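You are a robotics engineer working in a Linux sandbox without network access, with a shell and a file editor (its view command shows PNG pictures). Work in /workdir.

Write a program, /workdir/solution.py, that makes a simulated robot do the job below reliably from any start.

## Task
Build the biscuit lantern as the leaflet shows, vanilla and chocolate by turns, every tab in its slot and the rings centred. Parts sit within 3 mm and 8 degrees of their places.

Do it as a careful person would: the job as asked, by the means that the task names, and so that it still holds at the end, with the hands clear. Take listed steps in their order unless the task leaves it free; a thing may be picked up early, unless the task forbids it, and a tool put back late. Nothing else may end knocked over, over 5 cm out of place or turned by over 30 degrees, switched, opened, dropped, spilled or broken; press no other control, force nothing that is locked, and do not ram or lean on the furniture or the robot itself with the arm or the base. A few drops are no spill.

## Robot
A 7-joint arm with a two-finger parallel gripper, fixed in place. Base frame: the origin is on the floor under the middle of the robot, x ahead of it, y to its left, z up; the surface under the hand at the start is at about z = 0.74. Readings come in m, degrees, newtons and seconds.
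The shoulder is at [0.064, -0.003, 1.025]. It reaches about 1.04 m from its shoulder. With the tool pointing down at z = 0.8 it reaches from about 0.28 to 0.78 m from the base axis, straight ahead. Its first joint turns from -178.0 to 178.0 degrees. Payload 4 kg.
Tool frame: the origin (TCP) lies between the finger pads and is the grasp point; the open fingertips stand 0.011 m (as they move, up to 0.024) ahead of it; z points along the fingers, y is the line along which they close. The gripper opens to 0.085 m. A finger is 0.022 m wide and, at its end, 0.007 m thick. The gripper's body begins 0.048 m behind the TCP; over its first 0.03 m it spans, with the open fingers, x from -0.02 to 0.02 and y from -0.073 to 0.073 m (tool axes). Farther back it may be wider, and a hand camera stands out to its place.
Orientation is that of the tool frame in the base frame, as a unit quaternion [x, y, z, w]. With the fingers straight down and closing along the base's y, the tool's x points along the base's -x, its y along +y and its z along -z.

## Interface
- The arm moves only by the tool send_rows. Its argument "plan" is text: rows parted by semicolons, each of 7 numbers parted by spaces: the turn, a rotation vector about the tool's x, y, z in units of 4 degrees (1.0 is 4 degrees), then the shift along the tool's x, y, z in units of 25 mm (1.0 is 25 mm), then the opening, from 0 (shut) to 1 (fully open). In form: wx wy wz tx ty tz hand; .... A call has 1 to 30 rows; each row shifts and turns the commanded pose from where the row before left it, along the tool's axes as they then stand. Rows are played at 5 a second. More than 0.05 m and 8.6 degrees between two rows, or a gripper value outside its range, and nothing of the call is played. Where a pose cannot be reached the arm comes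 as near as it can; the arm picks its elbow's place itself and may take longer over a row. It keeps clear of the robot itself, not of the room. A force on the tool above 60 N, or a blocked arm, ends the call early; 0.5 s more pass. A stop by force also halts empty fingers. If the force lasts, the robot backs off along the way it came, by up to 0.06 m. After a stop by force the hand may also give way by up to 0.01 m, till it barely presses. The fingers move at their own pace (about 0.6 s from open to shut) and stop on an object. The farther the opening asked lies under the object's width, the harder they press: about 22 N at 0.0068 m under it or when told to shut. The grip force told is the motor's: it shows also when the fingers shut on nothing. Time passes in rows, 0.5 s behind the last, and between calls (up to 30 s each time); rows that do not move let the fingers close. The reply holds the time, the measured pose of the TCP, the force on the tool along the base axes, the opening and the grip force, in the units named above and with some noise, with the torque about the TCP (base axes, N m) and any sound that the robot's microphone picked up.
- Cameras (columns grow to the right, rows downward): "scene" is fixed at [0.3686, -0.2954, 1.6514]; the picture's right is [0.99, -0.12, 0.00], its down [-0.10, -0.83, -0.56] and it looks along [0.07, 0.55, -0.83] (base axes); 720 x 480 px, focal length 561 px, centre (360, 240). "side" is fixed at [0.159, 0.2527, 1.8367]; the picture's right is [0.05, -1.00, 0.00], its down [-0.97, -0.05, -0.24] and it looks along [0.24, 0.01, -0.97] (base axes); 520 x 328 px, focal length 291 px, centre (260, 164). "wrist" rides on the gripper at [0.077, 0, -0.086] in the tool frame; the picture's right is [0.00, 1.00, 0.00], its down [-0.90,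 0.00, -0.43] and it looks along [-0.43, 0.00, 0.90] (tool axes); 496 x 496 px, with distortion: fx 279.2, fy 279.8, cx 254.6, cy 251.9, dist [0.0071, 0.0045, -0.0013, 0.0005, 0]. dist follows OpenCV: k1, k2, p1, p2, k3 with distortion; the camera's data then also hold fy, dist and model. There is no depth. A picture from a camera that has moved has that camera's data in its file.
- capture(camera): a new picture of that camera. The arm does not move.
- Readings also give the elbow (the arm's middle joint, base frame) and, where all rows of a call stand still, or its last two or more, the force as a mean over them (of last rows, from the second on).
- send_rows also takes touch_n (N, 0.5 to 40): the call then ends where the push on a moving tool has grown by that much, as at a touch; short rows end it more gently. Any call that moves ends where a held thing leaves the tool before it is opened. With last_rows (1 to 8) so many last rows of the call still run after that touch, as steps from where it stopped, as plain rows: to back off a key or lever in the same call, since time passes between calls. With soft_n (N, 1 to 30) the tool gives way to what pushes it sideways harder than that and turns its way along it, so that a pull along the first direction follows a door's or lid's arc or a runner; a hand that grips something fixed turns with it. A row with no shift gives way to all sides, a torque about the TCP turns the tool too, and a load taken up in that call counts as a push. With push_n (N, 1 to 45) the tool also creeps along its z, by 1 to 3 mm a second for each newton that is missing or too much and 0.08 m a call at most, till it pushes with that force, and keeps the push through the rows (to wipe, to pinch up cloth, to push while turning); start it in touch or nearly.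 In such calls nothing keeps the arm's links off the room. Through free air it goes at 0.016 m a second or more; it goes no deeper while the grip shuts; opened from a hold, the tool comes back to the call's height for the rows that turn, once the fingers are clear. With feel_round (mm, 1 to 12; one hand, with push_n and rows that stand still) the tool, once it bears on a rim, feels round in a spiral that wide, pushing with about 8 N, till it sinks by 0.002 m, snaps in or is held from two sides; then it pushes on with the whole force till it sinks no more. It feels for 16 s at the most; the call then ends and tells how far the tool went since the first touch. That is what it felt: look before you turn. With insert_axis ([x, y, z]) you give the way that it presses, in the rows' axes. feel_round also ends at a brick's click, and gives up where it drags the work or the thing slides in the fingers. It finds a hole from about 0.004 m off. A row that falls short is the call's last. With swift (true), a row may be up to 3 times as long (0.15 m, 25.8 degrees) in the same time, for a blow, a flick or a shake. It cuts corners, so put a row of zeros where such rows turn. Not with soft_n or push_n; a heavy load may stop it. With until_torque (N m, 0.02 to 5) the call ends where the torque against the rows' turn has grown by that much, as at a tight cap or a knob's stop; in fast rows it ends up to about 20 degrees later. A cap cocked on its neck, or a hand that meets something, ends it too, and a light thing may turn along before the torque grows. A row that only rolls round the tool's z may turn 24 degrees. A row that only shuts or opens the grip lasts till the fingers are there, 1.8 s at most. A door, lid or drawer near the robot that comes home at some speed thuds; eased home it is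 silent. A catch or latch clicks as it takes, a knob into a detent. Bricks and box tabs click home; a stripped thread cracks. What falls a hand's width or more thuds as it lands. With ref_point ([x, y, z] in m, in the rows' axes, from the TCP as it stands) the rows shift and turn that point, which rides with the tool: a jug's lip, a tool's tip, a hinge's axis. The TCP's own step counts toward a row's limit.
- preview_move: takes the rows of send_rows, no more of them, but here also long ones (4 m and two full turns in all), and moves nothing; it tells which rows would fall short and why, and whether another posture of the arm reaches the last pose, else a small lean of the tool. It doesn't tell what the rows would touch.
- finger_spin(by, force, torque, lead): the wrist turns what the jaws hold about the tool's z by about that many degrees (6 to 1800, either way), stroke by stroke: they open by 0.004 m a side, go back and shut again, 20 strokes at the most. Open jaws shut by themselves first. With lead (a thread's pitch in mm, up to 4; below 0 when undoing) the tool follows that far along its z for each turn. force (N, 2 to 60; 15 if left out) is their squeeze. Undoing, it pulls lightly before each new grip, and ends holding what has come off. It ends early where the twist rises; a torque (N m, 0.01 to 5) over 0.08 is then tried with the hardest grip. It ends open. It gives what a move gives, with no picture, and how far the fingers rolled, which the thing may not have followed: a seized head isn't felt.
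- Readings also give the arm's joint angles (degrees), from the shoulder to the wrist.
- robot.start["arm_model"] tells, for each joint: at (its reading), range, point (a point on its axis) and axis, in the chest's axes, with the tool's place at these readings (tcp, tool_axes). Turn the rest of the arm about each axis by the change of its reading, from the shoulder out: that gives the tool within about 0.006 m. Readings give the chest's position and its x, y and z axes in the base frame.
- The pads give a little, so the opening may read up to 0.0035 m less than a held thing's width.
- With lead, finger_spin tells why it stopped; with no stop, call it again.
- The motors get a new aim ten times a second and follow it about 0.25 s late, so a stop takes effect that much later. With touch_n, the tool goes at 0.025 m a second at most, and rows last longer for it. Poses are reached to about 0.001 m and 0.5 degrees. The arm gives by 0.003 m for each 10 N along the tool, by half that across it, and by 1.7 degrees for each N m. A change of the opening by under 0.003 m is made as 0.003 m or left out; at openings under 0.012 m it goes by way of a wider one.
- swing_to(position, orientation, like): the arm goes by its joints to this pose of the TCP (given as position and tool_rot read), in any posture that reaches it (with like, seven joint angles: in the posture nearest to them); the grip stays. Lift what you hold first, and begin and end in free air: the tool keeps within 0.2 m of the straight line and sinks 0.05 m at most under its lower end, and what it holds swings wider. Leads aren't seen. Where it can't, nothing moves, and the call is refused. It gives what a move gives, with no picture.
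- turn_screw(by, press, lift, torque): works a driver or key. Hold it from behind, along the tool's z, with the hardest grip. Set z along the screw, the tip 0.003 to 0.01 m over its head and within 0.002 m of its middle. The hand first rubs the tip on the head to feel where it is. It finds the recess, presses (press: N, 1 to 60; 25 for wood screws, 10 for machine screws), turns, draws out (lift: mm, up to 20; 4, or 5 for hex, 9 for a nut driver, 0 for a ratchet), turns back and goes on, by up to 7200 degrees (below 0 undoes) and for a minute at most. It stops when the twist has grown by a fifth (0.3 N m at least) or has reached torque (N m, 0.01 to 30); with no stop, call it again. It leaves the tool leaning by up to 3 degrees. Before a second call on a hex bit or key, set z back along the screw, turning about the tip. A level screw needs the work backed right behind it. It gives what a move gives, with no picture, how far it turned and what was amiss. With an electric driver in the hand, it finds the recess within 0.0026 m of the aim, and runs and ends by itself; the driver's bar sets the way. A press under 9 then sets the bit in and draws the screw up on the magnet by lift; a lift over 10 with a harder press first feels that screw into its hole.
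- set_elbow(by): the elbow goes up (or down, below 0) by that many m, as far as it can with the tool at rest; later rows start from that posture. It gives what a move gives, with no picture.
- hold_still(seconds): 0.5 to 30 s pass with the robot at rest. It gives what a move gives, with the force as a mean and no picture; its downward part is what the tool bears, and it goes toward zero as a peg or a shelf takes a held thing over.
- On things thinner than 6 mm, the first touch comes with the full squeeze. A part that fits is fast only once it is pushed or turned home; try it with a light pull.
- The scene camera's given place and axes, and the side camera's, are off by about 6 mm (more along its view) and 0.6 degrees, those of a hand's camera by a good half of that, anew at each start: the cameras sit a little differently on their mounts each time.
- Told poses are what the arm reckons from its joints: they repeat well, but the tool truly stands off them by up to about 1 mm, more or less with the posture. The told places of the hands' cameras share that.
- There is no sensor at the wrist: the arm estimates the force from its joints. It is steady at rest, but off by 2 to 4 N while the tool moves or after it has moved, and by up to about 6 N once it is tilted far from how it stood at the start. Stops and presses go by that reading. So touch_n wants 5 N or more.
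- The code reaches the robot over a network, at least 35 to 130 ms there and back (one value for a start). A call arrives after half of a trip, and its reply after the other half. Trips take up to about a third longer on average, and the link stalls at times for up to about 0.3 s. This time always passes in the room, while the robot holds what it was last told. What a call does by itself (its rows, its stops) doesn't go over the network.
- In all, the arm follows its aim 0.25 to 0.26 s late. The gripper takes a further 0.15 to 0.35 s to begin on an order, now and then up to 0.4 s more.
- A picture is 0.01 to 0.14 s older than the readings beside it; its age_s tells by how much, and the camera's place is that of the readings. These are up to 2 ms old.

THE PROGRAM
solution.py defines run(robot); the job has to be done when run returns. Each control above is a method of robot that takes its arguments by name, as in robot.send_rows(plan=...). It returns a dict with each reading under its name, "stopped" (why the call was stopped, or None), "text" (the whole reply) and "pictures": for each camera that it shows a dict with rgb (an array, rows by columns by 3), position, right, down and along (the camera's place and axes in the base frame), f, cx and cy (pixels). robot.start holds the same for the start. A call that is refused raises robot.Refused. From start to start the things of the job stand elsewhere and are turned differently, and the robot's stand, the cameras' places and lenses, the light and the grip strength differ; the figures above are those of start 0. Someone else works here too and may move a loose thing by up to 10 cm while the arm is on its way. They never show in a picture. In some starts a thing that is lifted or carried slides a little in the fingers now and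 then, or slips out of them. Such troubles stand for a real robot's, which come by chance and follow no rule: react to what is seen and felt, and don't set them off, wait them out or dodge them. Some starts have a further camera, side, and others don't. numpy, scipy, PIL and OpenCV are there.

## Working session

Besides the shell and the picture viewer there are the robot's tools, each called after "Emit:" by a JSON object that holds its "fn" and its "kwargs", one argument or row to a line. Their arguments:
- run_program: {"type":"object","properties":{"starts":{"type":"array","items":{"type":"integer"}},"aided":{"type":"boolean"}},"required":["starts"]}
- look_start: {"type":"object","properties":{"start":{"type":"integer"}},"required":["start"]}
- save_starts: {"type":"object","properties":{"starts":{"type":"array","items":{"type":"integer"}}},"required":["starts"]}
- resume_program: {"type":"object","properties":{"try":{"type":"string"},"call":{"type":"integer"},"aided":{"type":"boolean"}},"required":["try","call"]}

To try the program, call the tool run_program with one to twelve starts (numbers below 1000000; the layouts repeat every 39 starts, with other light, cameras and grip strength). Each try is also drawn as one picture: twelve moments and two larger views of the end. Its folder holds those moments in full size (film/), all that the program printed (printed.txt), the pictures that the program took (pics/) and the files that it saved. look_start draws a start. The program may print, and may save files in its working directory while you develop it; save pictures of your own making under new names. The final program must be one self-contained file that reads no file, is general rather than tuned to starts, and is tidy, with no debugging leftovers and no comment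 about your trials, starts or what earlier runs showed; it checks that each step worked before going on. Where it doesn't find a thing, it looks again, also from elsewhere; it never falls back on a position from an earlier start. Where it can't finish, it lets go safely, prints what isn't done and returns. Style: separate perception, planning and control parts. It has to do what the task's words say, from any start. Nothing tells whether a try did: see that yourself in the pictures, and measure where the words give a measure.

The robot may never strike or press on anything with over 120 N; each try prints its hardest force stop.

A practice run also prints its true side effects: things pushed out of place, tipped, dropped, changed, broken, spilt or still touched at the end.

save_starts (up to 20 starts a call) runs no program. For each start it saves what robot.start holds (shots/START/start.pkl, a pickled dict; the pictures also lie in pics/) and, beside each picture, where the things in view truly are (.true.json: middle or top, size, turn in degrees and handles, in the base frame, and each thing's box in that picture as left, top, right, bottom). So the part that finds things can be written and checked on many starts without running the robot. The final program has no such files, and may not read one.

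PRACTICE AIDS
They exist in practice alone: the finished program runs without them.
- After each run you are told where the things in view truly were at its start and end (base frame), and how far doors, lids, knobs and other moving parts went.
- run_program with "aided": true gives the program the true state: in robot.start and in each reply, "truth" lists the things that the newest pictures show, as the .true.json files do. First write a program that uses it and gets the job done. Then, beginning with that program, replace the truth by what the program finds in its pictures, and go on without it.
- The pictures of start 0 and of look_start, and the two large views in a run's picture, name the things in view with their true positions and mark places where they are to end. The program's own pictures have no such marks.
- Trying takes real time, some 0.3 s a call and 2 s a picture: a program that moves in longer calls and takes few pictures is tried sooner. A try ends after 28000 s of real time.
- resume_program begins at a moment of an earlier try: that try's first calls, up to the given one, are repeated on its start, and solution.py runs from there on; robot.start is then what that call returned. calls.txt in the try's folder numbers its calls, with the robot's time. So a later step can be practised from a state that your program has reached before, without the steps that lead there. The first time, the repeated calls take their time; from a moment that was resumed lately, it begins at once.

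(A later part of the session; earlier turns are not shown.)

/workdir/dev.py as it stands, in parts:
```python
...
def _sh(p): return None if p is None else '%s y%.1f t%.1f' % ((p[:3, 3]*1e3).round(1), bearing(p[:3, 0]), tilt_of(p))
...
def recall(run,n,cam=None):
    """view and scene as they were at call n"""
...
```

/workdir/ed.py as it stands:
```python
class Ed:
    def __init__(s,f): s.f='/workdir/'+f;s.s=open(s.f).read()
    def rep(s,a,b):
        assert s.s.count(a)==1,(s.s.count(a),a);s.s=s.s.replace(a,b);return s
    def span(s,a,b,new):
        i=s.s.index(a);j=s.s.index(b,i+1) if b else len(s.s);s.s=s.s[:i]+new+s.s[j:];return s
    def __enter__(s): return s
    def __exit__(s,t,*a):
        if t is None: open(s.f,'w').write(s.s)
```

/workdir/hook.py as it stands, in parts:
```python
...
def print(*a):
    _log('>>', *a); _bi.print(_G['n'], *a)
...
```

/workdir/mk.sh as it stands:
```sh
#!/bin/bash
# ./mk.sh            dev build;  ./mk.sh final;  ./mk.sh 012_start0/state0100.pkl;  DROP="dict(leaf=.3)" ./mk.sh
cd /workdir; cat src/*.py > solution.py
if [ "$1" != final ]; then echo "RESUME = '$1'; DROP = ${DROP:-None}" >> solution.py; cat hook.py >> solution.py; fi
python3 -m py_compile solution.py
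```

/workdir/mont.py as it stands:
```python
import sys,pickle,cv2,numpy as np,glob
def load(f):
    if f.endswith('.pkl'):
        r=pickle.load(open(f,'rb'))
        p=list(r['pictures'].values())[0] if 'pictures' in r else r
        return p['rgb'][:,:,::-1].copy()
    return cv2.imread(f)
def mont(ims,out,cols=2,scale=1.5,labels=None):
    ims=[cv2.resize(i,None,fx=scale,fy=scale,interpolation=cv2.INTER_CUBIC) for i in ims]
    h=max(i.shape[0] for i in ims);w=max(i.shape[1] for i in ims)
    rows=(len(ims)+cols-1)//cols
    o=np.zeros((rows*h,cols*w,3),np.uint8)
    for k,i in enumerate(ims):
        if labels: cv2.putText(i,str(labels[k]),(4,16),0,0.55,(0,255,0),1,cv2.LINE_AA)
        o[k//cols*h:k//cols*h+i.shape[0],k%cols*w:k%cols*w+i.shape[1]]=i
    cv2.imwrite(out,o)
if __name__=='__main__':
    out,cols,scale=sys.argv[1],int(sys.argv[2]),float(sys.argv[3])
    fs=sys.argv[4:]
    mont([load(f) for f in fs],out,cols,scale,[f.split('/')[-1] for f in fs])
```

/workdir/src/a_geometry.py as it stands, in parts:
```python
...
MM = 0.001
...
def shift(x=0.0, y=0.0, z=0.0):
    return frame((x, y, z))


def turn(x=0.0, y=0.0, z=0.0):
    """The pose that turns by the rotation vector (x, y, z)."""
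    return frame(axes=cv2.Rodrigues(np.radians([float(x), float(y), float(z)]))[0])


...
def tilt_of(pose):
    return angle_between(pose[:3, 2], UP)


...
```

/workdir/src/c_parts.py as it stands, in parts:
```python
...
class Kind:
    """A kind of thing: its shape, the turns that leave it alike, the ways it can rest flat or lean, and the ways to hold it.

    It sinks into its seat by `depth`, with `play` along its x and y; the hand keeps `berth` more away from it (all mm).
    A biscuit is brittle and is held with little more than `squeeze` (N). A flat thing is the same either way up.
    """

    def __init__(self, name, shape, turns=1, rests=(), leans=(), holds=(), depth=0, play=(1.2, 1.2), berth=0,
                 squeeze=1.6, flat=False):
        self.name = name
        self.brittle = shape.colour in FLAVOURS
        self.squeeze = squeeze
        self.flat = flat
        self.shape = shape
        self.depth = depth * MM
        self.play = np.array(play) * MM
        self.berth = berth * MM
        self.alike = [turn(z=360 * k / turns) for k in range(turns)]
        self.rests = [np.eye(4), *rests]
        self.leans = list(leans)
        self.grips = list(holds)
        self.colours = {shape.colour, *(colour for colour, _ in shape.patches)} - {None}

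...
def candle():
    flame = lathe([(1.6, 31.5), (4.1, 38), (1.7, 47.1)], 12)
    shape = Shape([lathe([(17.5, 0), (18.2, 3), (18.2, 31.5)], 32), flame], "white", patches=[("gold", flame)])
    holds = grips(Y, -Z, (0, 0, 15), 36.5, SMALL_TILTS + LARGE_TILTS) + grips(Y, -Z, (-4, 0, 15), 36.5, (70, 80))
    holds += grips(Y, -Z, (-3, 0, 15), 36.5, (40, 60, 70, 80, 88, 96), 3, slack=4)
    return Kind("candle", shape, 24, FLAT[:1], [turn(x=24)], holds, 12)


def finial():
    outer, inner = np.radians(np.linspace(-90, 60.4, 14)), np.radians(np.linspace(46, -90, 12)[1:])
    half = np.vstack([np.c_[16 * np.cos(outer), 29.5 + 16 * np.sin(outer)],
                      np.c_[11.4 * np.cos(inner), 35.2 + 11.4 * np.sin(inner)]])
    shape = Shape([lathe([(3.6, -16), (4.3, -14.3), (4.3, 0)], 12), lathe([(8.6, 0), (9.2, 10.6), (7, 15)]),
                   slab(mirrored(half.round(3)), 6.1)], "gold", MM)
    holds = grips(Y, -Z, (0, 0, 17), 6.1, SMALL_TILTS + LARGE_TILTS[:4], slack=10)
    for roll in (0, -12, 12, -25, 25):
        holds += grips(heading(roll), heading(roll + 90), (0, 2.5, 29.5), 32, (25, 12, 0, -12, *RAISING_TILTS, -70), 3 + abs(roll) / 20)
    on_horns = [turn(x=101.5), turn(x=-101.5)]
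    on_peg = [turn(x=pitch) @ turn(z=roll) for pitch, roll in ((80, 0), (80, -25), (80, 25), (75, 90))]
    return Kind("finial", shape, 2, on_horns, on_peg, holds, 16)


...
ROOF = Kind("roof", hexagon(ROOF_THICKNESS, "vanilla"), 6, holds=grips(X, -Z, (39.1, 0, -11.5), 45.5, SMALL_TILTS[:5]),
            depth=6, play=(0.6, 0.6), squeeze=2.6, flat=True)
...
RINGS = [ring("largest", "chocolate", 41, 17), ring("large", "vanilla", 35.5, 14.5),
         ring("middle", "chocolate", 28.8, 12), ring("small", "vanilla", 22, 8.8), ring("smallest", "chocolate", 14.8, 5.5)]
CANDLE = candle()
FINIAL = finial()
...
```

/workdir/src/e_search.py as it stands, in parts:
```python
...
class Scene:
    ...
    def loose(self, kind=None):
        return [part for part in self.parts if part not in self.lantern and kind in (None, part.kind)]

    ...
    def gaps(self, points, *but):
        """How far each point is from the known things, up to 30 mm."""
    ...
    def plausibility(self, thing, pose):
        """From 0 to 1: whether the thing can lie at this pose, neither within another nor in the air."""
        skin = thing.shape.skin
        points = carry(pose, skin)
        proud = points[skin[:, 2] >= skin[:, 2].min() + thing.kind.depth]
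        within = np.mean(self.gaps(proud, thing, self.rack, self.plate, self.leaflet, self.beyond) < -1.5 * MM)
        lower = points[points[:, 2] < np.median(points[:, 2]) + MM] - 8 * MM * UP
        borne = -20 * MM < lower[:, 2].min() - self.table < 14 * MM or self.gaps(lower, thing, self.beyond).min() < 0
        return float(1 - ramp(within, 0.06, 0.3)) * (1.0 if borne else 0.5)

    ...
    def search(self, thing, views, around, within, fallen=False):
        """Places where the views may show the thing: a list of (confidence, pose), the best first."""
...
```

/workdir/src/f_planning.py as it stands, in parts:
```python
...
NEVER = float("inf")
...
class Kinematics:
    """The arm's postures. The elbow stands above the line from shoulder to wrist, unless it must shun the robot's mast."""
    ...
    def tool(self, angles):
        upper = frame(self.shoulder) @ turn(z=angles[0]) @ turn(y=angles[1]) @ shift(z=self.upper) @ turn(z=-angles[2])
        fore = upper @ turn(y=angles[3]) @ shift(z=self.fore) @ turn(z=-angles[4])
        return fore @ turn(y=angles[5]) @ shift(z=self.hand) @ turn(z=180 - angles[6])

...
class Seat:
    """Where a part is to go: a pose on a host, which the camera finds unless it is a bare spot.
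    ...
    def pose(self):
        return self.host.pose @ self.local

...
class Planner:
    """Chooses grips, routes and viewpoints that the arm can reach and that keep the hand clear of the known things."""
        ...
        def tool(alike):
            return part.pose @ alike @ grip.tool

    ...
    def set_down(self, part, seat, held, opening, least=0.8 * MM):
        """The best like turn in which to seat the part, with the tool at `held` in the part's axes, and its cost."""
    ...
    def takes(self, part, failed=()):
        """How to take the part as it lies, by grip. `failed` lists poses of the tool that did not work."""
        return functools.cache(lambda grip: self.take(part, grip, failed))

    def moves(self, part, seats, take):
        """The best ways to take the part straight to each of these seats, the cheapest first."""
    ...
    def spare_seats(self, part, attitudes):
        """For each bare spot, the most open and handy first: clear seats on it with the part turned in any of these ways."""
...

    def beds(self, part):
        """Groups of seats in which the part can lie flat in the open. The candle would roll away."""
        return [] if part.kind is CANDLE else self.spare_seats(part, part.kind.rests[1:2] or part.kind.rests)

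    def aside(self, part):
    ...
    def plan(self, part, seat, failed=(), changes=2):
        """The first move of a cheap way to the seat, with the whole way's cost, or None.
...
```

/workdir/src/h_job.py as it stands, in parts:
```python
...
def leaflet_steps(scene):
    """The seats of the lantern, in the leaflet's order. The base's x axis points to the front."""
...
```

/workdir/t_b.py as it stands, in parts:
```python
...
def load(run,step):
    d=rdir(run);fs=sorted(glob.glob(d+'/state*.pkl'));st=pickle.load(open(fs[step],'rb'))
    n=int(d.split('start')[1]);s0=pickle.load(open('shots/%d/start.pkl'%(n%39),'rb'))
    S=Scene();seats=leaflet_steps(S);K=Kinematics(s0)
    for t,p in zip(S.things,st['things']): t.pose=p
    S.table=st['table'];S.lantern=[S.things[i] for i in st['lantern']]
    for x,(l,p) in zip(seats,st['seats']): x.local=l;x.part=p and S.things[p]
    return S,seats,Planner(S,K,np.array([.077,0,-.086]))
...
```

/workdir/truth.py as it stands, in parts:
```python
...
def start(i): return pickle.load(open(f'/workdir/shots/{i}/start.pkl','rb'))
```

```bash
cd /workdir && cat src/h*.py
```

```text
# ======================================================================================================================
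# The job
# ======================================================================================================================

ATTEMPTS = 12
MISHAPS = 40
SEARCHES = 5
WALLS_DONE, RINGS_DONE = 7, 13
SNUG, LOOSE = 1.9 * MM, 2.6 * MM
PECKS = [(0, 0), (1.2, 0), (-1.2, 0), (0, 0), (0, 1), (0, -1), (2.4, 0), (-2.4, 0), (0, 0), (1, 1), (-1, -1), (1, -1), (-1, 1),
         (3.6, 0), (-3.6, 0)]


class Failure(Exception):
    """The job cannot be finished."""


def leaflet_steps(scene):
    """The seats of the lantern, in the leaflet's order. The base's x axis points to the front."""
    base, (roof,) = scene.base, scene.loose(ROOF)
    slots = [turn(z=60 * k) @ shift(SLOT_RADIUS * MM) @ turn(z=90) for k in range(6)]
    seats = [Seat(CANDLE, base, shift(z=-BASE_THICKNESS * MM))]
    seats += [Seat(WINDOWS[FLAVOURS[k % 2]], base, slots[k]) for k in (0, 2, 4, 1, 3, 5)]
    seats += [Seat(ROOF, base, shift(z=(WINDOW_HEIGHT + ROOF_THICKNESS) * MM))]
    seats += [Seat(kind, roof, shift(z=(k + 1) * RING_THICKNESS * MM)) for k, kind in enumerate(RINGS)]
    seats += [Seat(LEAVES[FLAVOURS[1 - k % 2]], roof, slots[k]) for k in range(6)]
    top = shift(z=len(RINGS) * RING_THICKNESS * MM) @ turn(z=90)
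    return seats + [Seat(FINIAL, roof, top, guide=scene.loose(RINGS[-1])[0])]


class Builder:
    """Does the job step by step, and checks each step by sight and touch."""

    def __init__(self, robot):
        self.kinematics = Kinematics(robot.start)
        self.arm = Arm(robot, self.kinematics)
        self.scene = Scene()
        eye = carry(inverse(self.arm.pose), robot.start["pictures"]["wrist"]["position"])
        self.planner = Planner(self.scene, self.kinematics, eye)
        self.failed = []
        self.mishaps = 0
        self.upset = False
        self.move = None
        self.in_hand = None
        self.gripped = None
        self.origin = None

    # Getting about

    def travel(self, goal):
        def route():
            return self.planner.route(self.arm.angles, goal, self.arm.opening, self.move and self.move.part, self.in_hand)

        stops = route()
        if stops is None and self.arm.pose[2, 3] < self.scene.table + 0.25:
            self.arm.feel(raised(self.arm.aim, HOVER), 0.0)
            stops = route()
        if stops is None:
            raise Mishap("there is no clear way for the hand")
        for stop in stops:
            arrived = self.arm.swing(stop)
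            self.check_load()
            if not arrived:
                raise Mishap("the arm was stopped on its way")

    def look_from(self, poses):
        views = []
        for pose in poses:
            self.travel(pose)
            views.append(self.arm.look())
        return views

    def look_at(self, target, depth, tilts, *but):
        return self.look_from(self.planner.viewpoints(target, depth, tilts, self.arm.angles, self.arm.opening, *but))

    # Finding things

    def sweep(self, azimuth, spread_):
        fan = self.planner.fan(azimuth, spread_)
        self.travel(fan[0])
        return [self.arm.look() for pose in fan if self.arm.swing(pose)]

    def survey(self):
        """Finds the base, the rack, the leaflet and the loose parts, and calibrates the hand's camera on the base."""
        scene, arm, centre = self.scene, self.arm, self.kinematics.shoulder
        seen = [pose for view in arm.overviews() for confidence, pose in scene.search_base([view], centre, 0.8) if confidence > LIKELY]
        azimuth = self.kinematics.azimuth((seen[0] if seen else arm.pose)[:3, 3])
        arm.swing(raised(arm.aim, max(0.0, scene.table + 0.35 - arm.aim[2, 3])))
        arm.grip(FULL_OPENING)
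        for width in (54, 108) if seen else (108,):
            views = self.sweep(azimuth, width)
            if scene.find_base(arm.camera, views, centre, 0.8) and scene.find_rack(views):
                break
        else:
            raise Failure("the base and the rack were not found")
        scene.find_leaflet(views)
        close = self.look_at(scene.base.pose[:3, 3], 0.11, (25, -25, 25, -25, 0), *scene.lantern)
        if not scene.calibrate(arm.camera, views + close, True):
            scene.find_lantern(close)
            if not scene.calibrate(arm.camera, close, True):
                raise Failure("the base could not be measured")
        scene.find_rack(views)
        scene.base.pose = scene.plate.pose = nearest_alike(BASE, scene.base.pose, scene.rack.pose @ turn(z=-90))
        for part in scene.loose():
            if part not in scene.racked:
                part.adopt(scene.search(part, views, scene.base.middle, 0.52))
        for part in scene.loose():
            if part.pose is not None and tilt_of(part.pose) > 45:
                part.lose(part.middle)

    def hunt(self, part):
        """Looks for a lost part near its leads, then all over the table, and closely at whatever may be it."""
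        scene, found = self.scene, []

        def sure():
            return any(confidence > SURE for confidence, _ in found)

        part.searches += 1
        if part.searches > SEARCHES:
            raise Failure(f"the {part.kind.name} is out of sight or out of reach")
        self.arm.grip(FULL_OPENING)
        for spot in [*part.leads[:2], None]:
            if spot is None:
                views = self.sweep(self.kinematics.azimuth(scene.base.middle), 81)
                guesses = scene.search(part, views, scene.base.middle, 0.65, True)
            else:
                views = self.look_at(np.r_[spot[:2], np.clip(spot[2] - 0.05, scene.table + 0.02, scene.table + 0.1)], 0.17, (0, 0, 15))
                guesses = scene.search(part, views, spot, 0.2, True)
                found += scene.recall(part, views)
            found += guesses
            for confidence, pose in guesses[:3]:
                if confidence > FAINT and not sure():
                    middle = carry(pose, part.shape.middle)
                    found += scene.search(part, self.look_at(middle, 0.09, (0, 20, -20)), middle, 0.05, True)
            if sure():
                break
        part.adopt(found)
        if part.pose is None:
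            raise Mishap(f"the {part.kind.name} was not found")

    def hunt_lost(self):
        """Looks once for each newly lost part, since it may lie in the hand's way."""
        for part in self.scene.loose():
            if part.pose is None and not part.searches:
                with self.attempt():
                    self.hunt(part)

    def find_lantern(self):
        """Looks for the lantern when it is not where it was."""
        if not self.scene.find_lantern(self.look_at(self.scene.base.pose[:3, 3], 0.24, (0, 15), *self.scene.lantern)):
            raise Mishap("the base is out of sight")

    # Taking

    def choose(self, seat):
        """The best next move for a seat: a fitting part goes there or to where the grip is changed, or another one makes way."""
        parts = self.scene.loose(seat.kind)
        for part in parts:
            if part.pose is None:
                self.hunt(part)
        in_the_way = self.planner.in_the_way(seat)
        parts = [part for part in in_the_way if part in parts][:1] or parts
        for changes in (0, 2):
            moves = [move for part in parts if (move := self.planner.plan(part, seat, self.failed, changes))]
            if any(move.cost < DEAR for move in moves):
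                break
        move = min(moves, key=lambda move: move.cost, default=None)
        others = [part for part in in_the_way if part not in parts]
        if others and not (move and move.hop):
            parts, move = others[:1], self.planner.aside(others[0])
        if move is None:
            self.make_room(parts[0])
            raise Mishap(f"there was no room to take the {parts[0].kind.name}")
        return move

    def make_room(self, part):
        """Pushes a part that cannot be taken as it lies into the open, if there is a way. Either way it gets a new look."""
        poses = None if part.kind is CANDLE else self.planner.push(part)
        if poses:
            start, end = poses
            self.arm.grip(0.0)
            self.travel(backed(start, HOVER))
            if self.arm.feel(start, 6 * MM):
                self.arm.feel(end, 0.0)
                part.pose = self.arm.pose @ inverse(start) @ part.pose
                self.arm.line(nudged(self.arm.aim, 0.1 * difference(start, end)))
            self.arm.line(backed(self.arm.aim, HOVER))
        part.lose(part.middle)

    def confirm(self, move, views):
        """Adds a picture to the views and measures the part in them; gives up this attempt if it is not where it was."""
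        part, before = move.part, move.part.pose
        views.append(self.arm.look())
        if not self.scene.track(part, views):
            part.lose(part.middle)
            raise Mishap(f"the {part.kind.name} was not where it was seen")
        if not much_alike(part.kind, part.pose, before, 6 * MM) or not self.planner.possible(move):
            raise Mishap(f"the {part.kind.name} lies otherwise than it seemed")

    def take(self, move):
        arm, part, views = self.arm, move.part, []
        arm.grip(move.grip.approach_opening)
        self.travel(self.planner.lookout(move.pick, arm.opening))
        self.confirm(move, views)
        self.travel(backed(move.pick, HOVER))
        self.confirm(move, views)
        hover = backed(move.pick, HOVER)
        arm.settle(hover, hover, (1.5 * MM, 0.6 * MM), 4 * MM * hover[:3, 1])
        arm.feel(move.pick, 6 * MM)
        short = (move.pick[:3, 3] - arm.pose[:3, 3]) @ move.pick[:3, 2]
        if short < 3 * MM:
            if arm.stopped:
                arm.line(backed(arm.aim, 1.5 * MM))
            if part.kind.brittle:
                arm.pinch(move.grip.width, move.grip.release_opening, part.kind.squeeze)
            else:
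                arm.grip(0.0)
        self.failed.append(move.pick)
        if short >= 3 * MM or not self.holds(move.grip):
            arm.grip(move.grip.approach_opening)
            arm.line(hover)
            raise Mishap(f"the fingers did not get hold of the {part.kind.name}")
        self.move = move
        self.in_hand = self.gripped = inverse(move.grip.tool)
        self.origin = self.planner.origin(part, part.pose @ move.taken)
        part.pose, part.searches = None, 0
        arm.line(raised(arm.aim, 3 * MM if move.hop else HOVER), 7 * MM)
        self.check_load()

    def holds(self, grip):
        arm = self.arm
        return abs(arm.opening - grip.width) < 2.5 * MM + grip.width * 0.04 and (arm.squeeze > 1 or arm.steady_squeeze(4) > 0.6)

    def check_load(self):
        """Makes sure that a held part is still in the fingers: by their squeeze or, where that is faint, by sight."""
        move, arm = self.move, self.arm
        if move is None:
            return
        if arm.stopped:
            arm.grip(arm.asked)
        if self.holds(move.grip):
            return
        if move.part.kind.brittle and self.scene.fit_held(move.part, self.gripped, move.grip.width, arm.look())[1].support > 0.55:
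            return
        last = arm.pose @ self.in_hand
        self.move = self.in_hand = None
        arm.line(raised(arm.aim, 30 * MM))
        move.part.pose, farther = sorted((move.goal, self.origin.pose), key=lambda pose: distance(pose, last))
        move.part.leads = [farther[:3, 3]]
        move.part.lose(carry(last, move.part.shape.middle))
        self.upset = True
        raise Mishap(f"the {move.part.kind.name} slipped out of the fingers")

    # Setting down

    def tool_for(self, rise, offset=(0, 0)):
        return raised(self.move.goal @ shift(*offset), rise) @ inverse(self.in_hand)

    def height(self):
        """How far the held part is above its seat."""
        return (self.arm.pose @ self.in_hand)[2, 3] - self.move.goal[2, 3]

    def sight(self, with_seat):
        """Measures the held part, and its seat in the same picture so that the camera's errors cancel."""
        move, view = self.move, self.arm.look()
        in_hand, fit = self.scene.fit_held(move.part, self.gripped, move.grip.width, view)
        if fit.support > 0.4:
            self.in_hand = in_hand
            if distance(in_hand, self.gripped) > 2.5 * MM:
                self.gripped = in_hand
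        held = [(move.part.shape, self.in_hand)]
        found = not with_seat or self.scene.follow(move.seat, [view], held)
        if not found and move.seat.host in self.scene.lantern:
            self.find_lantern()
            return False
        return True

    def approach(self):
        """Carries the part to just above its seat. The roof would hide its seat from there, so it halts to one side."""
        move = self.move
        aside = shift(-80 * MM if move.part.kind is ROOF else 0)
        for _ in range(3):
            rise = self.planner.entry(move.part, move.seat.pose)
            self.travel(self.tool_for(rise) @ aside)
            before = self.tool_for(0)
            seen = self.sight(True)
            change = difference(self.tool_for(0), before)
            if seen and np.linalg.norm(change[:3]) < 5 * MM and np.linalg.norm(change[3:]) < 5:
                self.arm.line(self.tool_for(rise))
                self.arm.feel(self.tool_for(move.part.kind.depth + 3 * MM), 0.0)
                self.check_load()
                return
            move.set_down, cost = self.planner.set_down(move.part, move.seat, inverse(self.in_hand), move.grip.release_opening, -MM)
            if cost == NEVER:
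                break
        raise Mishap(f"the {move.part.kind.name} cannot be seated as it is held")

    def insert(self):
        """Lowers the part gently into its seat; where it lands on a rim, lifts it and tries a little to one side.

        A lightly held part slides in the fingers before the arm feels it, so the camera tells how low it got.
        """
        arm, kind, goal = self.arm, self.move.part.kind, self.move.goal
        outward = goal[:3, 1] * np.sign(goal[:3, 1] @ (goal[:3, 3] - self.scene.base.middle) + MM)
        aside = 4 * MM * (outward if len(kind.alike) == 2 else np.array([1.0, 1.0, 0.0]))
        along = unit(carry(inverse(goal) @ arm.pose, self.planner.eye)[:2])
        within = max(3.5 * MM, kind.depth / 2)
        for peck in PECKS:
            if peck == (0, 0) and not self.sight(kind is not ROOF):
                return False
            above = self.tool_for(kind.depth + 3 * MM, kind.play * (peck[0] * along + peck[1] * along[::-1] * (-1, 1)))
            arm.settle(above, above @ self.in_hand, kind.play * 0.4, aside)
            self.check_load()
            arm.feel(raised(arm.aim, -0.5 * MM - self.height()), 0.04)
            if self.height() > within:
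                self.check_load()
            if kind.depth:
                self.sight(False)
            if self.height() < within:
                return True
            arm.line(raised(arm.aim, max(kind.depth - self.height(), 0) + 3 * MM), 5 * MM)
            self.check_load()
        return False

    def centre(self):
        """Draws the held finial, and with it the ring that it stands in, onto the lantern's axis."""
        offset = (self.move.seat.pose - self.arm.pose @ self.in_hand)[:2, 3]
        if np.linalg.norm(offset) > 1.2 * MM:
            centred = shift(*offset) @ self.arm.aim
            self.arm.line(raised(centred, 3 * MM))
            self.arm.feel(centred, 5 * MM)

    def let_go(self):
        move, arm = self.move, self.arm
        move.part.pose = arm.pose @ self.in_hand
        self.move = self.in_hand = None
        arm.grip(move.grip.release_opening)
        arm.line(backed(arm.aim, HOVER), 8 * MM)

    def lay_down(self):
        """Lowers the held part till it is on its bare spot or touches something, and lets go."""
        self.arm.feel(raised(self.arm.aim, -MM - self.height()), 20 * MM)
        self.let_go()

    def set_aside(self):
        """Carries the held part to a bare spot. It may shift as it comes to rest, so it has to be looked for anew."""
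        part = self.move.part
        self.travel(self.tool_for(HOVER))
        self.sight(False)
        self.arm.line(self.tool_for(HOVER))
        self.check_load()
        self.lay_down()
        part.lose(part.middle)

    def deliver(self):
        """Takes the held part to the seat of its move, and lets go of it there."""
        move = self.move
        if move.seat.bare:
            self.set_aside()
            return
        if not move.hop:
            self.approach()
        if not self.insert():
            raise Mishap(f"the {move.part.kind.name} does not go into its seat")
        if move.seat.guide:
            self.centre()
        self.let_go()
        move.part.pose[2, 3] = move.seat.pose[2, 3]

    def put_back(self):
        """Returns a held part to where it was taken from, or else sets it down where it is."""
        move = self.move
        move.seat, move.set_down = self.origin, np.eye(4)
        self.upset = True
        with contextlib.suppress(Mishap):
            if not move.hop:
                self.deliver()
        if self.move:
            self.lay_down()

    def inspect(self, part, seat, tolerance):
        """Whether the part sits in its seat, by a picture from where the hand is or else by two more."""
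        views = [self.arm.look()]
        self.scene.follow(seat, views)
        if self.scene.seated(part, seat, views, tolerance):
            return True
        self.arm.grip(FULL_OPENING)
        views = self.look_at(carry(seat.pose, part.shape.middle), 0.1, (0, 20), part)
        self.scene.follow(seat, views)
        there = self.scene.seated(part, seat, views, tolerance)
        if there is None and not self.scene.covered(part):
            part.lose(seat.pose[:3, 3])
            return False
        return there is not False

    # The steps

    @contextlib.contextmanager
    def attempt(self):
        """Ends what is being tried at a mishap, and frees the hand."""
        try:
            yield
        except Mishap as mishap:
            self.mishaps += 1
            if self.mishaps > MISHAPS:
                raise Failure(str(mishap)) from None
            print(f"Trying again: {mishap}.")
            if self.move:
                self.put_back()

    def advance(self, seat):
        """Makes one move towards filling the seat, and notes it as filled once a part is seen to be in it."""
        seat.attempts += 1
        if seat.attempts > ATTEMPTS:
            raise Failure(f"the {seat.kind.name} could not be put in its place")
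        self.hunt_lost()
        move = self.choose(seat)
        self.take(move)
        self.deliver()
        self.failed.clear()
        if move.seat is seat:
            self.upset = not self.inspect(move.part, seat, SNUG if seat.attempts < 3 else LOOSE)
            if not self.upset:
                seat.part = move.part
                self.scene.lantern.append(move.part)

    def review(self, seats):
        """Looks at filled seats from two sides, and frees those whose part is not in place."""
        self.arm.grip(FULL_OPENING)
        middle = np.mean([carry(seat.pose, seat.kind.shape.middle) for seat in seats], 0)
        views = self.look_at(middle, 0.11, (0, 0), *self.scene.lantern)
        if not self.scene.follow(seats[0], views):
            self.find_lantern()
        for seat in seats:
            if not self.scene.seated(seat.part, seat, views, LOOSE) and not self.inspect(seat.part, seat, LOOSE):
                self.scene.lantern.remove(seat.part)
                seat.part = None

    def centre_roof(self, roof, windows):
        """Sets the roof's seat where its slots best meet the windows' upper tabs as they truly stand."""
        top, back = (0, 0, WINDOW_HEIGHT * MM), inverse(self.scene.base.pose)
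        errors = [seat.local[:3, 1] * (seat.local[:3, 1] @ (carry(back @ seat.part.pose, top) - carry(seat.local, top)))
                  for seat in windows]
        roof.local = shift(*(2 * np.mean(errors, 0)[:2]), roof.local[2, 3])

    def uncover_walls(self, seat):
        """Takes the roof off if it lies on the walls without being in its seat."""
        (roof,) = self.scene.loose(ROOF)
        if roof.pose is None:
            self.hunt(roof)
        if distance(roof.pose, seat.pose) < 0.11 and (move := self.planner.aside(roof)):
            self.take(move)
            self.set_aside()
            self.hunt(roof)

    def look_over(self):
        """Checks the parts of the lantern that are in the open."""
        seats = self.scene.seats
        walls, roof, crown = seats[:WALLS_DONE], seats[WALLS_DONE], seats[WALLS_DONE + 1:]
        if roof.part is None:
            self.uncover_walls(roof)
        filled = [seat for seat in (crown if roof.part else walls) if seat.part]
        if filled:
            self.review(filled)
        if roof.part is None and all(seat.part for seat in walls):
            self.centre_roof(roof, walls[1:])
        self.upset = False

    def complete(self, seats):
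        """Fills the seats in their order. The work is looked over at the end, and whenever a part fell or did not go in."""
        checked = False
        while (seat := next((seat for seat in seats if seat.part is None), None)) or not checked:
            with self.attempt():
                if seat and not self.upset:
                    checked = False
                    self.advance(seat)
                else:
                    self.look_over()
                    checked = True

    def build(self):
        self.survey()
        self.scene.seats = leaflet_steps(self.scene)
        for stage in (WALLS_DONE, RINGS_DONE, None):
            self.complete(self.scene.seats[:stage])

    def withdraw(self):
        """Lets go of anything held and takes the hand clear of the work."""
        if self.move:
            self.put_back()
        self.arm.feel(raised(self.arm.aim, 30 * MM), 0.0)


def run(robot):
    builder = Builder(robot)
    try:
        builder.build()
    except Exception as trouble:
        missing = [seat.kind.name for seat in builder.scene.seats if seat.part is None]
        print(f"Not done: {trouble}. Not in place: {', '.join(missing) or 'all parts'}.")
    builder.withdraw()
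```

```bash
cd /workdir && cat t_b.py dev.py && ls runs/025_start64 | tail -20 && grep -n "finial" runs/025_start64/log.txt | tail -30
```

```text
from dev import *
from scipy.optimize import linprog
import time
def load(run,step):
    d=rdir(run);fs=sorted(glob.glob(d+'/state*.pkl'));st=pickle.load(open(fs[step],'rb'))
    n=int(d.split('start')[1]);s0=pickle.load(open('shots/%d/start.pkl'%(n%39),'rb'))
    S=Scene();seats=leaflet_steps(S);K=Kinematics(s0)
    for t,p in zip(S.things,st['things']): t.pose=p
    S.table=st['table'];S.lantern=[S.things[i] for i in st['lantern']]
    for x,(l,p) in zip(seats,st['seats']): x.local=l;x.part=p and S.things[p]
    return S,seats,Planner(S,K,np.array([.077,0,-.086]))
def heights(S,xy,part):
    zs=S.table+np.arange(0.14,0,-0.001);P=np.concatenate([np.repeat(xy,len(zs),0),np.tile(zs,len(xy))[:,None]],1)
    inside=(S.gaps(P,part,S.leaflet,S.beyond)<0.0006).reshape(len(xy),-1)
    h=np.where(inside.any(1),zs[inside.argmax(1)],S.table)
    l=carry(inverse(S.base.pose),np.c_[xy,h]);tray=(l[:,1]<-.135)&(l[:,1]>-.42)&(l[:,0]<.165)&(l[:,0]>-.12)
    return np.maximum(h,S.table+.01*tray)
def fall(S,part,xy,yaw):
    rest=(part.kind.rests[1:2] or part.kind.rests)[0];A=turn(z=yaw)@rest@shift(*-part.shape.middle)
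    q=carry(A,part.shape.skin[::2]);h=heights(S,q[:,:2]+xy,part)
    r=linprog([0,0,1],-np.c_[q[:,:2],np.ones(len(q))],q[:,2]-h,bounds=[(-2,2),(-2,2),(0,2)]).x
    n=unit([-r[0],-r[1],1])
    if angle_between(n,UP)>30: return None
    return shift(*xy,r[2])@turn_onto(UP,n)@A
def bench(run,step,count,seed=0,verbose=True):
    S,seats,P=load(run,step);seat=seats[step];rng=np.random.default_rng(seed);part=S.loose(seat.kind)[0];home=part.middle;res=[]
    while len(res)<count:
        xy=(home+rng.uniform(0,.9)*(seat.pose[:3,3]-home))[:2]+rng.normal(0,.035,2);pose=fall(S,part,xy,rng.uniform(0,360))
        if pose is None or carry(pose,part.shape.middle)[2]>S.table+.035: continue
        part.pose=pose;t=time.time();m=P.plan(part,seat)
        tag='none' if m is None else 'direct' if m.seat is seat else 'bare' if m.seat.bare else 'stand'
        if m is None and not any(P.take(part,g,())[1]<NEVER for g in part.kind.grips): tag='nogrip'
        if m is None: tag+=' push %s'%((r:=P.push(part)) and (difference(r[1],r[0])[:2]*1e3).round())
        res.append(tag)
        if verbose: print(run,seat.kind.name,(carry(inverse(S.base.pose),part.middle)*1e3).round(),tag,m and round(m.cost,1),'%.0fs'%(time.time()-t),flush=True)
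    return res
if __name__=='__main__':
    for a in sys.argv[2:]:
        run,step=a.split(':');bench(run,int(step),int(sys.argv[1]))
import glob,pickle,sys
for _f in sorted(glob.glob('/workdir/src/*.py')):
    exec(compile(open(_f).read(),_f,'exec'))
from mont import mont,load
np.set_printoptions(precision=3,suppress=True,linewidth=170)
def capview(f,cam=None):
    r=pickle.load(open(f,'rb'));st=r['state'];n,p=list(r['pictures'].items())[0]
    if n!='wrist': return View(p)
    return View(p,cam,frame(st['position'],Rotation.from_quat(st['tool_rot']).as_matrix()),st['grip_width'])
def overlay(view,items,scale=3,crop=True,blockers=(),reach=2,pad=20,gamma=0.75):
    im=cv2.resize((255*(view.rgb[:,:,::-1]/255)**gamma).astype(np.uint8),None,fx=scale,fy=scale,interpolation=cv2.INTER_CUBIC)
    allp=[]
    for shape,pose in items:
        s=Sighting(view,shape,pose,list(blockers),reach)
        if not s.count: continue
        allp.append(s.expected)
        for p,o,w,rim in zip(s.expected,s.offset,s.weight,s.rim):
            q=((p+.5)*scale-.5)
            cv2.circle(im,(int(q[0]*16),int(q[1]*16)),14,(0,255,0) if abs(o)<1 and w>.15 else (255,0,255),-1,cv2.LINE_AA,4)
    if crop and allp:
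        p=np.vstack(allp);a=np.maximum((p.min(0)-pad)*scale,0).astype(int);b=((p.max(0)+pad)*scale).astype(int)
        im=im[a[1]:b[1],a[0]:b[0]]
    return im.copy()
def rectify(view,pose,hx,hy,res=0.2,grid=5,gamma=0.8):
    """picture of the plane z=0 of pose, x right, y up; mm grid"""
    gx=np.arange(-hx,hx,res)+res/2;gy=-(np.arange(-hy,hy,res)+res/2)
    X,Y=np.meshgrid(gx,gy);P=carry(pose,np.stack([X,Y,0*X],-1)*MM)
    im=np.ascontiguousarray((255*(sample(view.rgb,view.project(P))[:,:,::-1]/255)**gamma).astype(np.uint8))
    if grid:
        for x in np.arange(-(hx//grid)*grid,hx,grid):
            for y in np.arange(-(hy//grid)*grid,hy,grid):
                cv2.circle(im,(int(round((x+hx)/res-.5)),int(round((hy-y)/res-.5))),2 if x==0 or y==0 else 1,(0,255,0) if x%10==0 and y%10==0 else (255,255,0),-1)
    return im
def hexshape(a=62,r=48.25,L=27.2,W=8.3,hole=19.55,h=12,col='chocolate'):
    slots=[carry(turn(z=60*k),at_height(rectangle(r-W/2,r+W/2,-L/2,L/2),0))[:,:2] for k in range(6)]
    out=carry(turn(z=30),at_height(circle(a/np.cos(np.pi/6),6),0))[:,:2]
    return Shape([prism(out,-h,0,slots+[circle(hole)])],col)
def calib(run,ids,B0,h=12):
    cam=Camera();V=[capview('runs/%s/cap_%03d.pkl'%(run,i),cam) for i in ids];S=hexshape(h=h)
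    def subj(x):
        cam.correction=nudged(np.eye(4),x[:6]);B=nudged(B0,x[6:12])
        return [(v,S,B,[]) for v in V]
    f=align(subj,[.005,.005,.015,.5,.5,.5,.01,.01,.005,.2,.2,5],[20,14,10,6,4,3,2,2])
    k=np.array([1e3]*3+[1]*3+[1e3]*3+[1]*3)
    print(f.values*k,np.sqrt(np.diag(f.covariance))*k,round(f.support,3),f.count)
    subj(f.values);return cam,nudged(B0,f.values[6:12]),V

def falsecol(v):
    c=v.colours;o=np.zeros(v.rgb.shape,np.float32)+v.rgb.mean(2,keepdims=True)*0.25
    for k,col in (('white',(255,255,255)),('blue',(255,80,0)),('chocolate',(255,0,255)),('vanilla',(0,255,0)),('gold',(0,220,255)),('red',(0,0,255))):
        o=o*(1-c[k][...,None])+c[k][...,None]*np.array(col)
    return o.astype(np.uint8)
def _sh(p): return None if p is None else '%s y%.1f t%.1f' % ((p[:3, 3]*1e3).round(1), bearing(p[:3, 0]), tilt_of(p))
def dd(a, b): return (difference(a, b)*([1e3]*3+[1]*3)).round(1)
def ld(a, b): return dd(inverse(b)@a, np.eye(4))
def rdir(run): return sorted(glob.glob('/workdir/runs/%s*'%run))[0]
def recall(run,n,cam=None):
    """view and scene as they were at call n"""
    d=rdir(run);r=pickle.load(open('%s/v%04d.pkl'%(d,n),'rb'))
    k=sorted(glob.glob(d+'/v*.pkl')).index('%s/v%04d.pkl'%(d,n))
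    fs=sorted(glob.glob(d+'/pics/*_wrist.png'),key=lambda f:int(f.split('/')[-1].split('_')[0]))
    fs=fs[len(fs)-len(glob.glob(d+'/v*.pkl')):] if r.get('jpg') is None else None
    pic=dict(r['pic'],rgb=(cv2.imread(fs[k]) if fs else cv2.imdecode(r['jpg'],1))[:,:,::-1])
    if cam is None: cam=Camera();cam.correction=r['corr'];cam.casts=list(r['casts'])
    v=View(pic,cam,r['tool'],r['opening']);S=Scene();S.table=r['table']
    for t,p in zip(S.things,r['things']): t.pose=p
    S.lantern=[S.things[i] for i in r['lantern']];v.in_hand=r['in_hand'];v.load=r['load'] and S.things[r['load']]
    return v,S
def drawn(v,items,scale=1.4,blockers=None):
    im=cv2.resize((255*(v.rgb[:,:,::-1]/255)**.75).astype(np.uint8),None,fx=scale,fy=scale,interpolation=cv2.INTER_CUBIC)
    for i,(shape,pose) in enumerate(items):
        s=Sighting(v,shape,pose,v.hand()+[b for j,b in enumerate(items) if j!=i],2)
        if s.count:
            for p,o,w in zip(s.expected,s.offset,s.weight):
                q=((p+.5)*scale-.5);cv2.circle(im,(int(q[0]*16),int(q[1]*16)),9,(0,255,0) if abs(o)<1 and w>.15 else (255,0,255),-1,cv2.LINE_AA,4)
    return im
v0944.pkl
v0950.pkl
v0955.pkl
v0960.pkl
v0968.pkl
v0971.pkl
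v0973.pkl
v0975.pkl
v0986.pkl
v0988.pkl
v0990.pkl
v0999.pkl
v1001.pkl
v1003.pkl
v1012.pkl
v1014.pkl
v1016.pkl
v1025.pkl
v1027.pkl
v1029.pkl
10: 37   90  find finial 10 [(0.7, '[ 330.1 -408.7  752.9] y-47.3 t97.7')]  T? 2.8s
382:830 1322 ==== STEP 19 finial
383:837 1351  find finial 3 [(0.71, '[ 329.9 -408.4  751. ] y-48.1 t101.5')]  T? 2.5s
385:837 1351 CHOOSE finial [ 329.9 -408.4  751. ] y-48.1 t101.5 w32 cost 9.1 lean 61/40 [ 62 -43  91 147] [121 -53  52 -56] DETOUR 4.7s
403:857 1398 CHOOSE finial [468.6  50.4 915. ] y-30.2 t0.4 w6 cost 0.0 lean 0/0 [100   0  59 -37] [100   0  59  82]  0.1s
494:961 1553 >> Trying again: the finial does not go into its seat.
498:965 1566 CHOOSE finial [469.3  48.8 935. ] y145.5 t0.1 w6 cost 3.3 lean 32/32 [120  43  43  86] [102 -33  67 -56]  0.8s
500:968 1576 >> Trying again: the finial was not where it was seen.
501:975 1594  find finial 3 [(0.69, '[390.5 159.  748.1] y-108.8 t88.3'), (0.69, '[390.4 159.1 748.1] y-108.8 t88.3')]  T? 8.5s
507:982 1626 >> Trying again: there was no room to take the finial.
509:990 1652  find finial 3 [(0.72, '[417.8 159.5 748.6] y56.4 t84.2'), (0.72, '[417.8 159.5 748.6] y56.3 t84.2')]  T? 15.0s
514:996 1683 >> Trying again: there was no room to take the finial.
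515:1003 1709  find finial 3 [(0.71, '[446.9 167.2 751. ] y64.8 t97.6'), (0.68, '[447.  167.2 751.2] y-116.0 t101.5')]  T? 11.9s
521:1009 1736 >> Trying again: there was no room to take the finial.
522:1016 1762  find finial 3 [(0.65, '[475.5 172.1 750.3] y42.6 t96.7'), (0.65, '[475.5 172.1 750.3] y42.6 t96.8')]  T? 14.6s
527:1022 1792 >> Trying again: there was no room to take the finial.
528:1029 1819  find finial 3 [(0.69, '[505.7 164.  748.7] y-156.3 t93.3'), (0.68, '[505.7 163.9 748.7] y-156.3 t93.1')]  T? 11.8s
533:1035 1846 >> Trying again: there was no room to take the finial.
534:1035 1846 >> Not done: the finial is out of sight or out of reach. Not in place: finial.
```

```bash
cd /workdir && export OMP_NUM_THREADS=1 && cat > /tmp/e.py <<'E'
from dev import *
from dev import _sh
import time
v,S=recall('025_start64',986)
s0=pickle.load(open('shots/25/start.pkl','rb'))
K=Kinematics(s0);P=Planner(S,K,np.array([.077,0,-.086]));S.seats=leaflet_steps(S)
fin=S.loose(FINIAL)[0]
v2,S2=recall('025_start64',975)
print('base',_sh(S.base.pose),'holder',_sh(S.holder.pose),'shoulder',K.shoulder)
views=[recall('025_start64',n)[0] for n in (971,973,975)]
f=S2.search(S2.loose(FINIAL)[0],views,np.array([.39,.159,.748]),0.05,True)
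fin.pose=f[0][1];print(_sh(fin.pose), fin.pose[:3,:3])
take=P.takes(fin)
for g in FINIAL.grips:
    a,c=take(g)
    if c<NEVER:
        pick=fin.pose@a@g.tool
        print('w%.0f'%(g.width*1e3),'gc%.1f'%g.cost,'c%.1f'%c,'lean %.0f'%(180-tilt_of(pick)),'toolz in part',g.tool[:3,2].round(2),'upright lean %.0f'%(180-tilt_of(g.tool)),[round(P.set_down(fin,Seat(FINIAL,S.holder,turn(z=y)),g.tool,g.release_opening)[1],1) for y in range(0,180,30)])
for i,beds in enumerate(P.beds(fin)):
    t=time.time();m=P.moves(fin,beds,take);print(i,len(beds),beds and _sh(beds[0].pose),[round(x.cost,1) for x in m],'%.1f'%(time.time()-t))
E
python3 - < /tmp/e.py
```

```text
Traceback (most recent call last):
  File "<stdin>", line 6, in <module>
  File "/workdir/src/h_job.py", line 20, in leaflet_steps
    base, (roof,) = scene.base, scene.loose(ROOF)
          ^^^^^^^
ValueError: not enough values to unpack (expected 1, got 0)
```

```bash
cd /workdir && export OMP_NUM_THREADS=1 && sed -i 's/;S.seats=leaflet_steps(S)//' /tmp/e.py && python3 - < /tmp/e.py
```

```text
base [469.1  50.  763.4] y-179.9 t0.1 holder [ 305.1 -275.1  772.1] y-87.8 t0.0 shoulder [ 0.06  -0.     1.025]
[390.5 159.1 748.1] y-108.8 t88.3 [[-0.288 -0.113  0.951]
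 [-0.846 -0.435 -0.307]
 [ 0.449 -0.893  0.03 ]]
w32 gc3.6 c1.2 lean 30 toolz in part [-0.19  0.89  0.42] upright lean 115 [inf, inf, inf, inf, inf, inf]
w32 gc3.6 c1.2 lean 30 toolz in part [-0.19  0.89  0.42] upright lean 115 [inf, inf, inf, inf, inf, inf]
w32 gc3.6 c1.0 lean 20 toolz in part [-0.2   0.96  0.21] upright lean 102 [inf, inf, inf, inf, inf, inf]
w32 gc3.6 c1.0 lean 20 toolz in part [-0.2   0.96  0.21] upright lean 102 [inf, inf, inf, inf, inf, inf]
w32 gc3.6 c1.1 lean 15 toolz in part [-0.21  0.98  0.  ] upright lean 90 [inf, inf, inf, inf, inf, inf]
w32 gc3.6 c1.1 lean 15 toolz in part [-0.21  0.98  0.  ] upright lean 90 [inf, inf, inf, inf, inf, inf]
w32 gc4.2 c5.5 lean 27 toolz in part [-0.38  0.82  0.42] upright lean 115 [inf, inf, inf, inf, inf, inf]
w32 gc4.2 c3.4 lean 27 toolz in part [-0.38  0.82  0.42] upright lean 115 [inf, inf, inf, inf, inf, inf]
w32 gc4.2 c4.3 lean 14 toolz in part [-0.41  0.89  0.21] upright lean 102 [inf, inf, inf, inf, inf, inf]
w32 gc4.2 c4.2 lean 14 toolz in part [-0.41  0.89  0.21] upright lean 102 [inf, inf, inf, inf, inf, inf]
0 8 [319.   91.4 751.3] y-179.9 t101.5 [] 0.1
1 8 [319.1  36.4 751.3] y-179.9 t101.5 [] 0.0
2 8 [319.2 -18.6 751.4] y-179.9 t101.5 [] 0.0
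3 8 [609.   91.7 750.8] y-179.9 t101.5 [] 0.0
4 8 [609.1  36.7 750.8] y-179.9 t101.5 [] 0.0
5 8 [609.2 -18.3 750.8] y-179.9 t101.5 [] 0.0
6 8 [513.9 261.6 760.9] y-179.9 t101.5 [] 0.0
7 8 [513.8 321.6 760.8] y-179.9 t101.5 [] 0.0
8 8 [513.8 381.6 760.8] y-179.9 t101.5 [] 0.0
9 8 [443.9 261.6 761. ] y-179.9 t101.5 [] 0.0
10 8 [443.8 321.6 761. ] y-179.9 t101.5 [] 0.0
11 8 [443.8 381.6 760.9] y-179.9 t101.5 [] 0.0
12 8 [373.9 261.5 761.1] y-179.9 t101.5 [] 0.0
13 8 [373.8 321.5 761.1] y-179.9 t101.5 [] 0.0
14 8 [373.8 381.5 761.1] y-179.9 t101.5 [] 0.0
```

```bash
cd /workdir && export OMP_NUM_THREADS=1 && cat > /tmp/e2.py <<'E'
from ed import Ed
with Ed('src/c_parts.py') as e:
    e.rep('''    """A kind of thing: its shape, the turns that leave it alike, the ways it can rest flat or lean, and the ways to hold it.

    It sinks''','''    """A kind of thing: its shape, the turns that leave it alike, the ways it can rest flat or lean, and the ways to hold it.

    `beds` are the ways in which it may be laid down in the open.
    It sinks''')
    e.rep('''rests=(), leans=(), holds=(), depth=0, play=(1.2, 1.2), berth=0,
                 squeeze=1.6, flat=False):''','''rests=(), leans=(), holds=(), depth=0, play=(1.2, 1.2), berth=0,
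                 squeeze=1.6, flat=False, beds=None):''')
    e.rep('''        self.leans = list(leans)
''','''        self.leans = list(leans)
        self.beds = (self.rests[1:2] or self.rests) if beds is None else beds
''')
    e.rep('''[turn(x=24)], holds, 12)''','''[turn(x=24)], holds, 12, beds=[])''')
    e.rep('''on_horns, on_peg, holds, 16)''','''on_horns, on_peg, holds, 16, beds=on_horns[:1] + on_peg[1:3])''')
with Ed('src/f_planning.py') as e:
    e.rep('''    def beds(self, part):
        """Groups of seats in which the part can lie flat in the open. The candle would roll away."""
        return [] if part.kind is CANDLE else self.spare_seats(part, part.kind.rests[1:2] or part.kind.rests)
''','''    def beds(self, part):
        """Groups of seats in which the part can lie in the open."""
        return self.spare_seats(part, part.kind.beds)
''')
with Ed('src/e_search.py') as e:
    e.rep('''        within = np.mean(self.gaps(proud, thing, self.rack, self.plate, self.leaflet, self.beyond) < -1.5 * MM)
''','''        others = (thing, self.leaflet, self.beyond)
        within = np.mean((self.gaps(proud, self.rack, self.plate, *others) < -1.5 * MM) | (self.gaps(proud, *others) < -4 * MM))
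''')
E
python3 - < /tmp/e2.py; cat >> /tmp/e.py <<'E'
seat=Seat(FINIAL,[t for t in S.things if t.kind is ROOF][0],shift(z=.055)@turn(z=90),guide=[t for t in S.things if t.kind is RINGS[-1]][0])
t=time.time();m=P.plan(fin,seat);print(m and (m.cost,_sh(m.goal)),time.time()-t)
E
python3 - < /tmp/e.py | tail -17
```

```text
w32 gc4.2 c4.2 lean 14 toolz in part [-0.41  0.89  0.21] upright lean 102 [inf, inf, inf, inf, inf, inf]
0 24 [319.   91.4 751.3] y-179.9 t101.5 [np.float64(5.7), np.float64(5.9), np.float64(7.5), np.float64(7.6), np.float64(9.5), np.float64(11.5)] 0.4
1 24 [319.1  36.4 751.3] y-179.9 t101.5 [np.float64(5.9), np.float64(6.8), np.float64(7.4), np.float64(8.4), np.float64(9.1), np.float64(10.3)] 0.4
2 24 [319.2 -18.6 751.4] y-179.9 t101.5 [np.float64(5.7), np.float64(6.0), np.float64(6.2), np.float64(6.8), np.float64(9.3), np.float64(9.5)] 0.4
3 24 [609.   91.7 750.8] y-179.9 t101.5 [np.float64(5.7), np.float64(5.7), np.float64(5.7), np.float64(5.7), np.float64(5.7), np.float64(5.9), np.float64(6.0), np.float64(9.3)] 0.5
4 24 [609.1  36.7 750.8] y-179.9 t101.5 [np.float64(5.7), np.float64(5.7), np.float64(5.7), np.float64(5.7), np.float64(5.7), np.float64(5.9), np.float64(9.3), np.float64(13.3)] 0.5
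5 24 [609.2 -18.3 750.8] y-179.9 t101.5 [np.float64(5.7), np.float64(5.7), np.float64(5.7), np.float64(5.7), np.float64(5.7), np.float64(5.7), np.float64(6.1), np.float64(11.8)] 0.5
6 24 [513.9 261.6 760.9] y-179.9 t101.5 [np.float64(5.7), np.float64(5.7), np.float64(5.7), np.float64(5.7), np.float64(5.7), np.float64(5.7), np.float64(5.7), np.float64(6.7)] 0.4
7 24 [513.8 321.6 760.8] y-179.9 t101.5 [np.float64(5.7), np.float64(5.7), np.float64(5.7), np.float64(5.7), np.float64(5.7), np.float64(5.7), np.float64(5.7), np.float64(6.1)] 0.4
8 24 [513.8 381.6 760.8] y-179.9 t101.5 [np.float64(5.7), np.float64(5.7), np.float64(5.7), np.float64(5.7), np.float64(5.7), np.float64(5.7), np.float64(5.7), np.float64(5.7)] 0.4
9 24 [443.9 261.6 761. ] y-179.9 t101.5 [np.float64(5.7), np.float64(5.7), np.float64(5.7), np.float64(5.7), np.float64(5.7), np.float64(5.8), np.float64(5.9), np.float64(8.7)] 0.4
10 24 [443.8 321.6 761. ] y-179.9 t101.5 [np.float64(5.7), np.float64(5.7), np.float64(5.7), np.float64(5.7), np.float64(5.7), np.float64(5.7), np.float64(5.8), np.float64(7.3)] 0.4
11 24 [443.8 381.6 760.9] y-179.9 t101.5 [np.float64(5.7), np.float64(5.7), np.float64(5.7), np.float64(5.7), np.float64(5.7), np.float64(5.7), np.float64(5.7), np.float64(6.2)] 0.4
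12 24 [373.9 261.5 761.1] y-179.9 t101.5 [np.float64(5.7), np.float64(5.7), np.float64(5.7), np.float64(5.7), np.float64(5.7), np.float64(5.9), np.float64(6.0), np.float64(9.5)] 0.4
13 24 [373.8 321.5 761.1] y-179.9 t101.5 [np.float64(5.7), np.float64(5.7), np.float64(5.7), np.float64(5.7), np.float64(5.7), np.float64(5.7), np.float64(5.9), np.float64(8.7)] 0.4
14 24 [373.8 381.5 761.1] y-179.9 t101.5 [np.float64(5.7), np.float64(5.7), np.float64(5.7), np.float64(5.7), np.float64(5.7), np.float64(5.7), np.float64(5.9), np.float64(6.9)] 0.4
(np.float64(14.363997860149427), '[319.  118.4 748.1] y175.4 t80.0') 1.0192053318023682
```

```bash
cd /workdir && ./mk.sh && rm -rf src_bak_026 && cp -r src src_bak_026 && cat sm.sh
```

```text
#!/bin/bash
# short story of a run
for d in "$@"; do for f in runs/$d*/log.txt; do echo "== $f"; grep -E ">>|BARE|DETOUR|HOP|END|thud|crack|Traceback|Error" $f | cut -c1-170 | uniq -f2 -c | sed 's/^ *//' ; done; done
```

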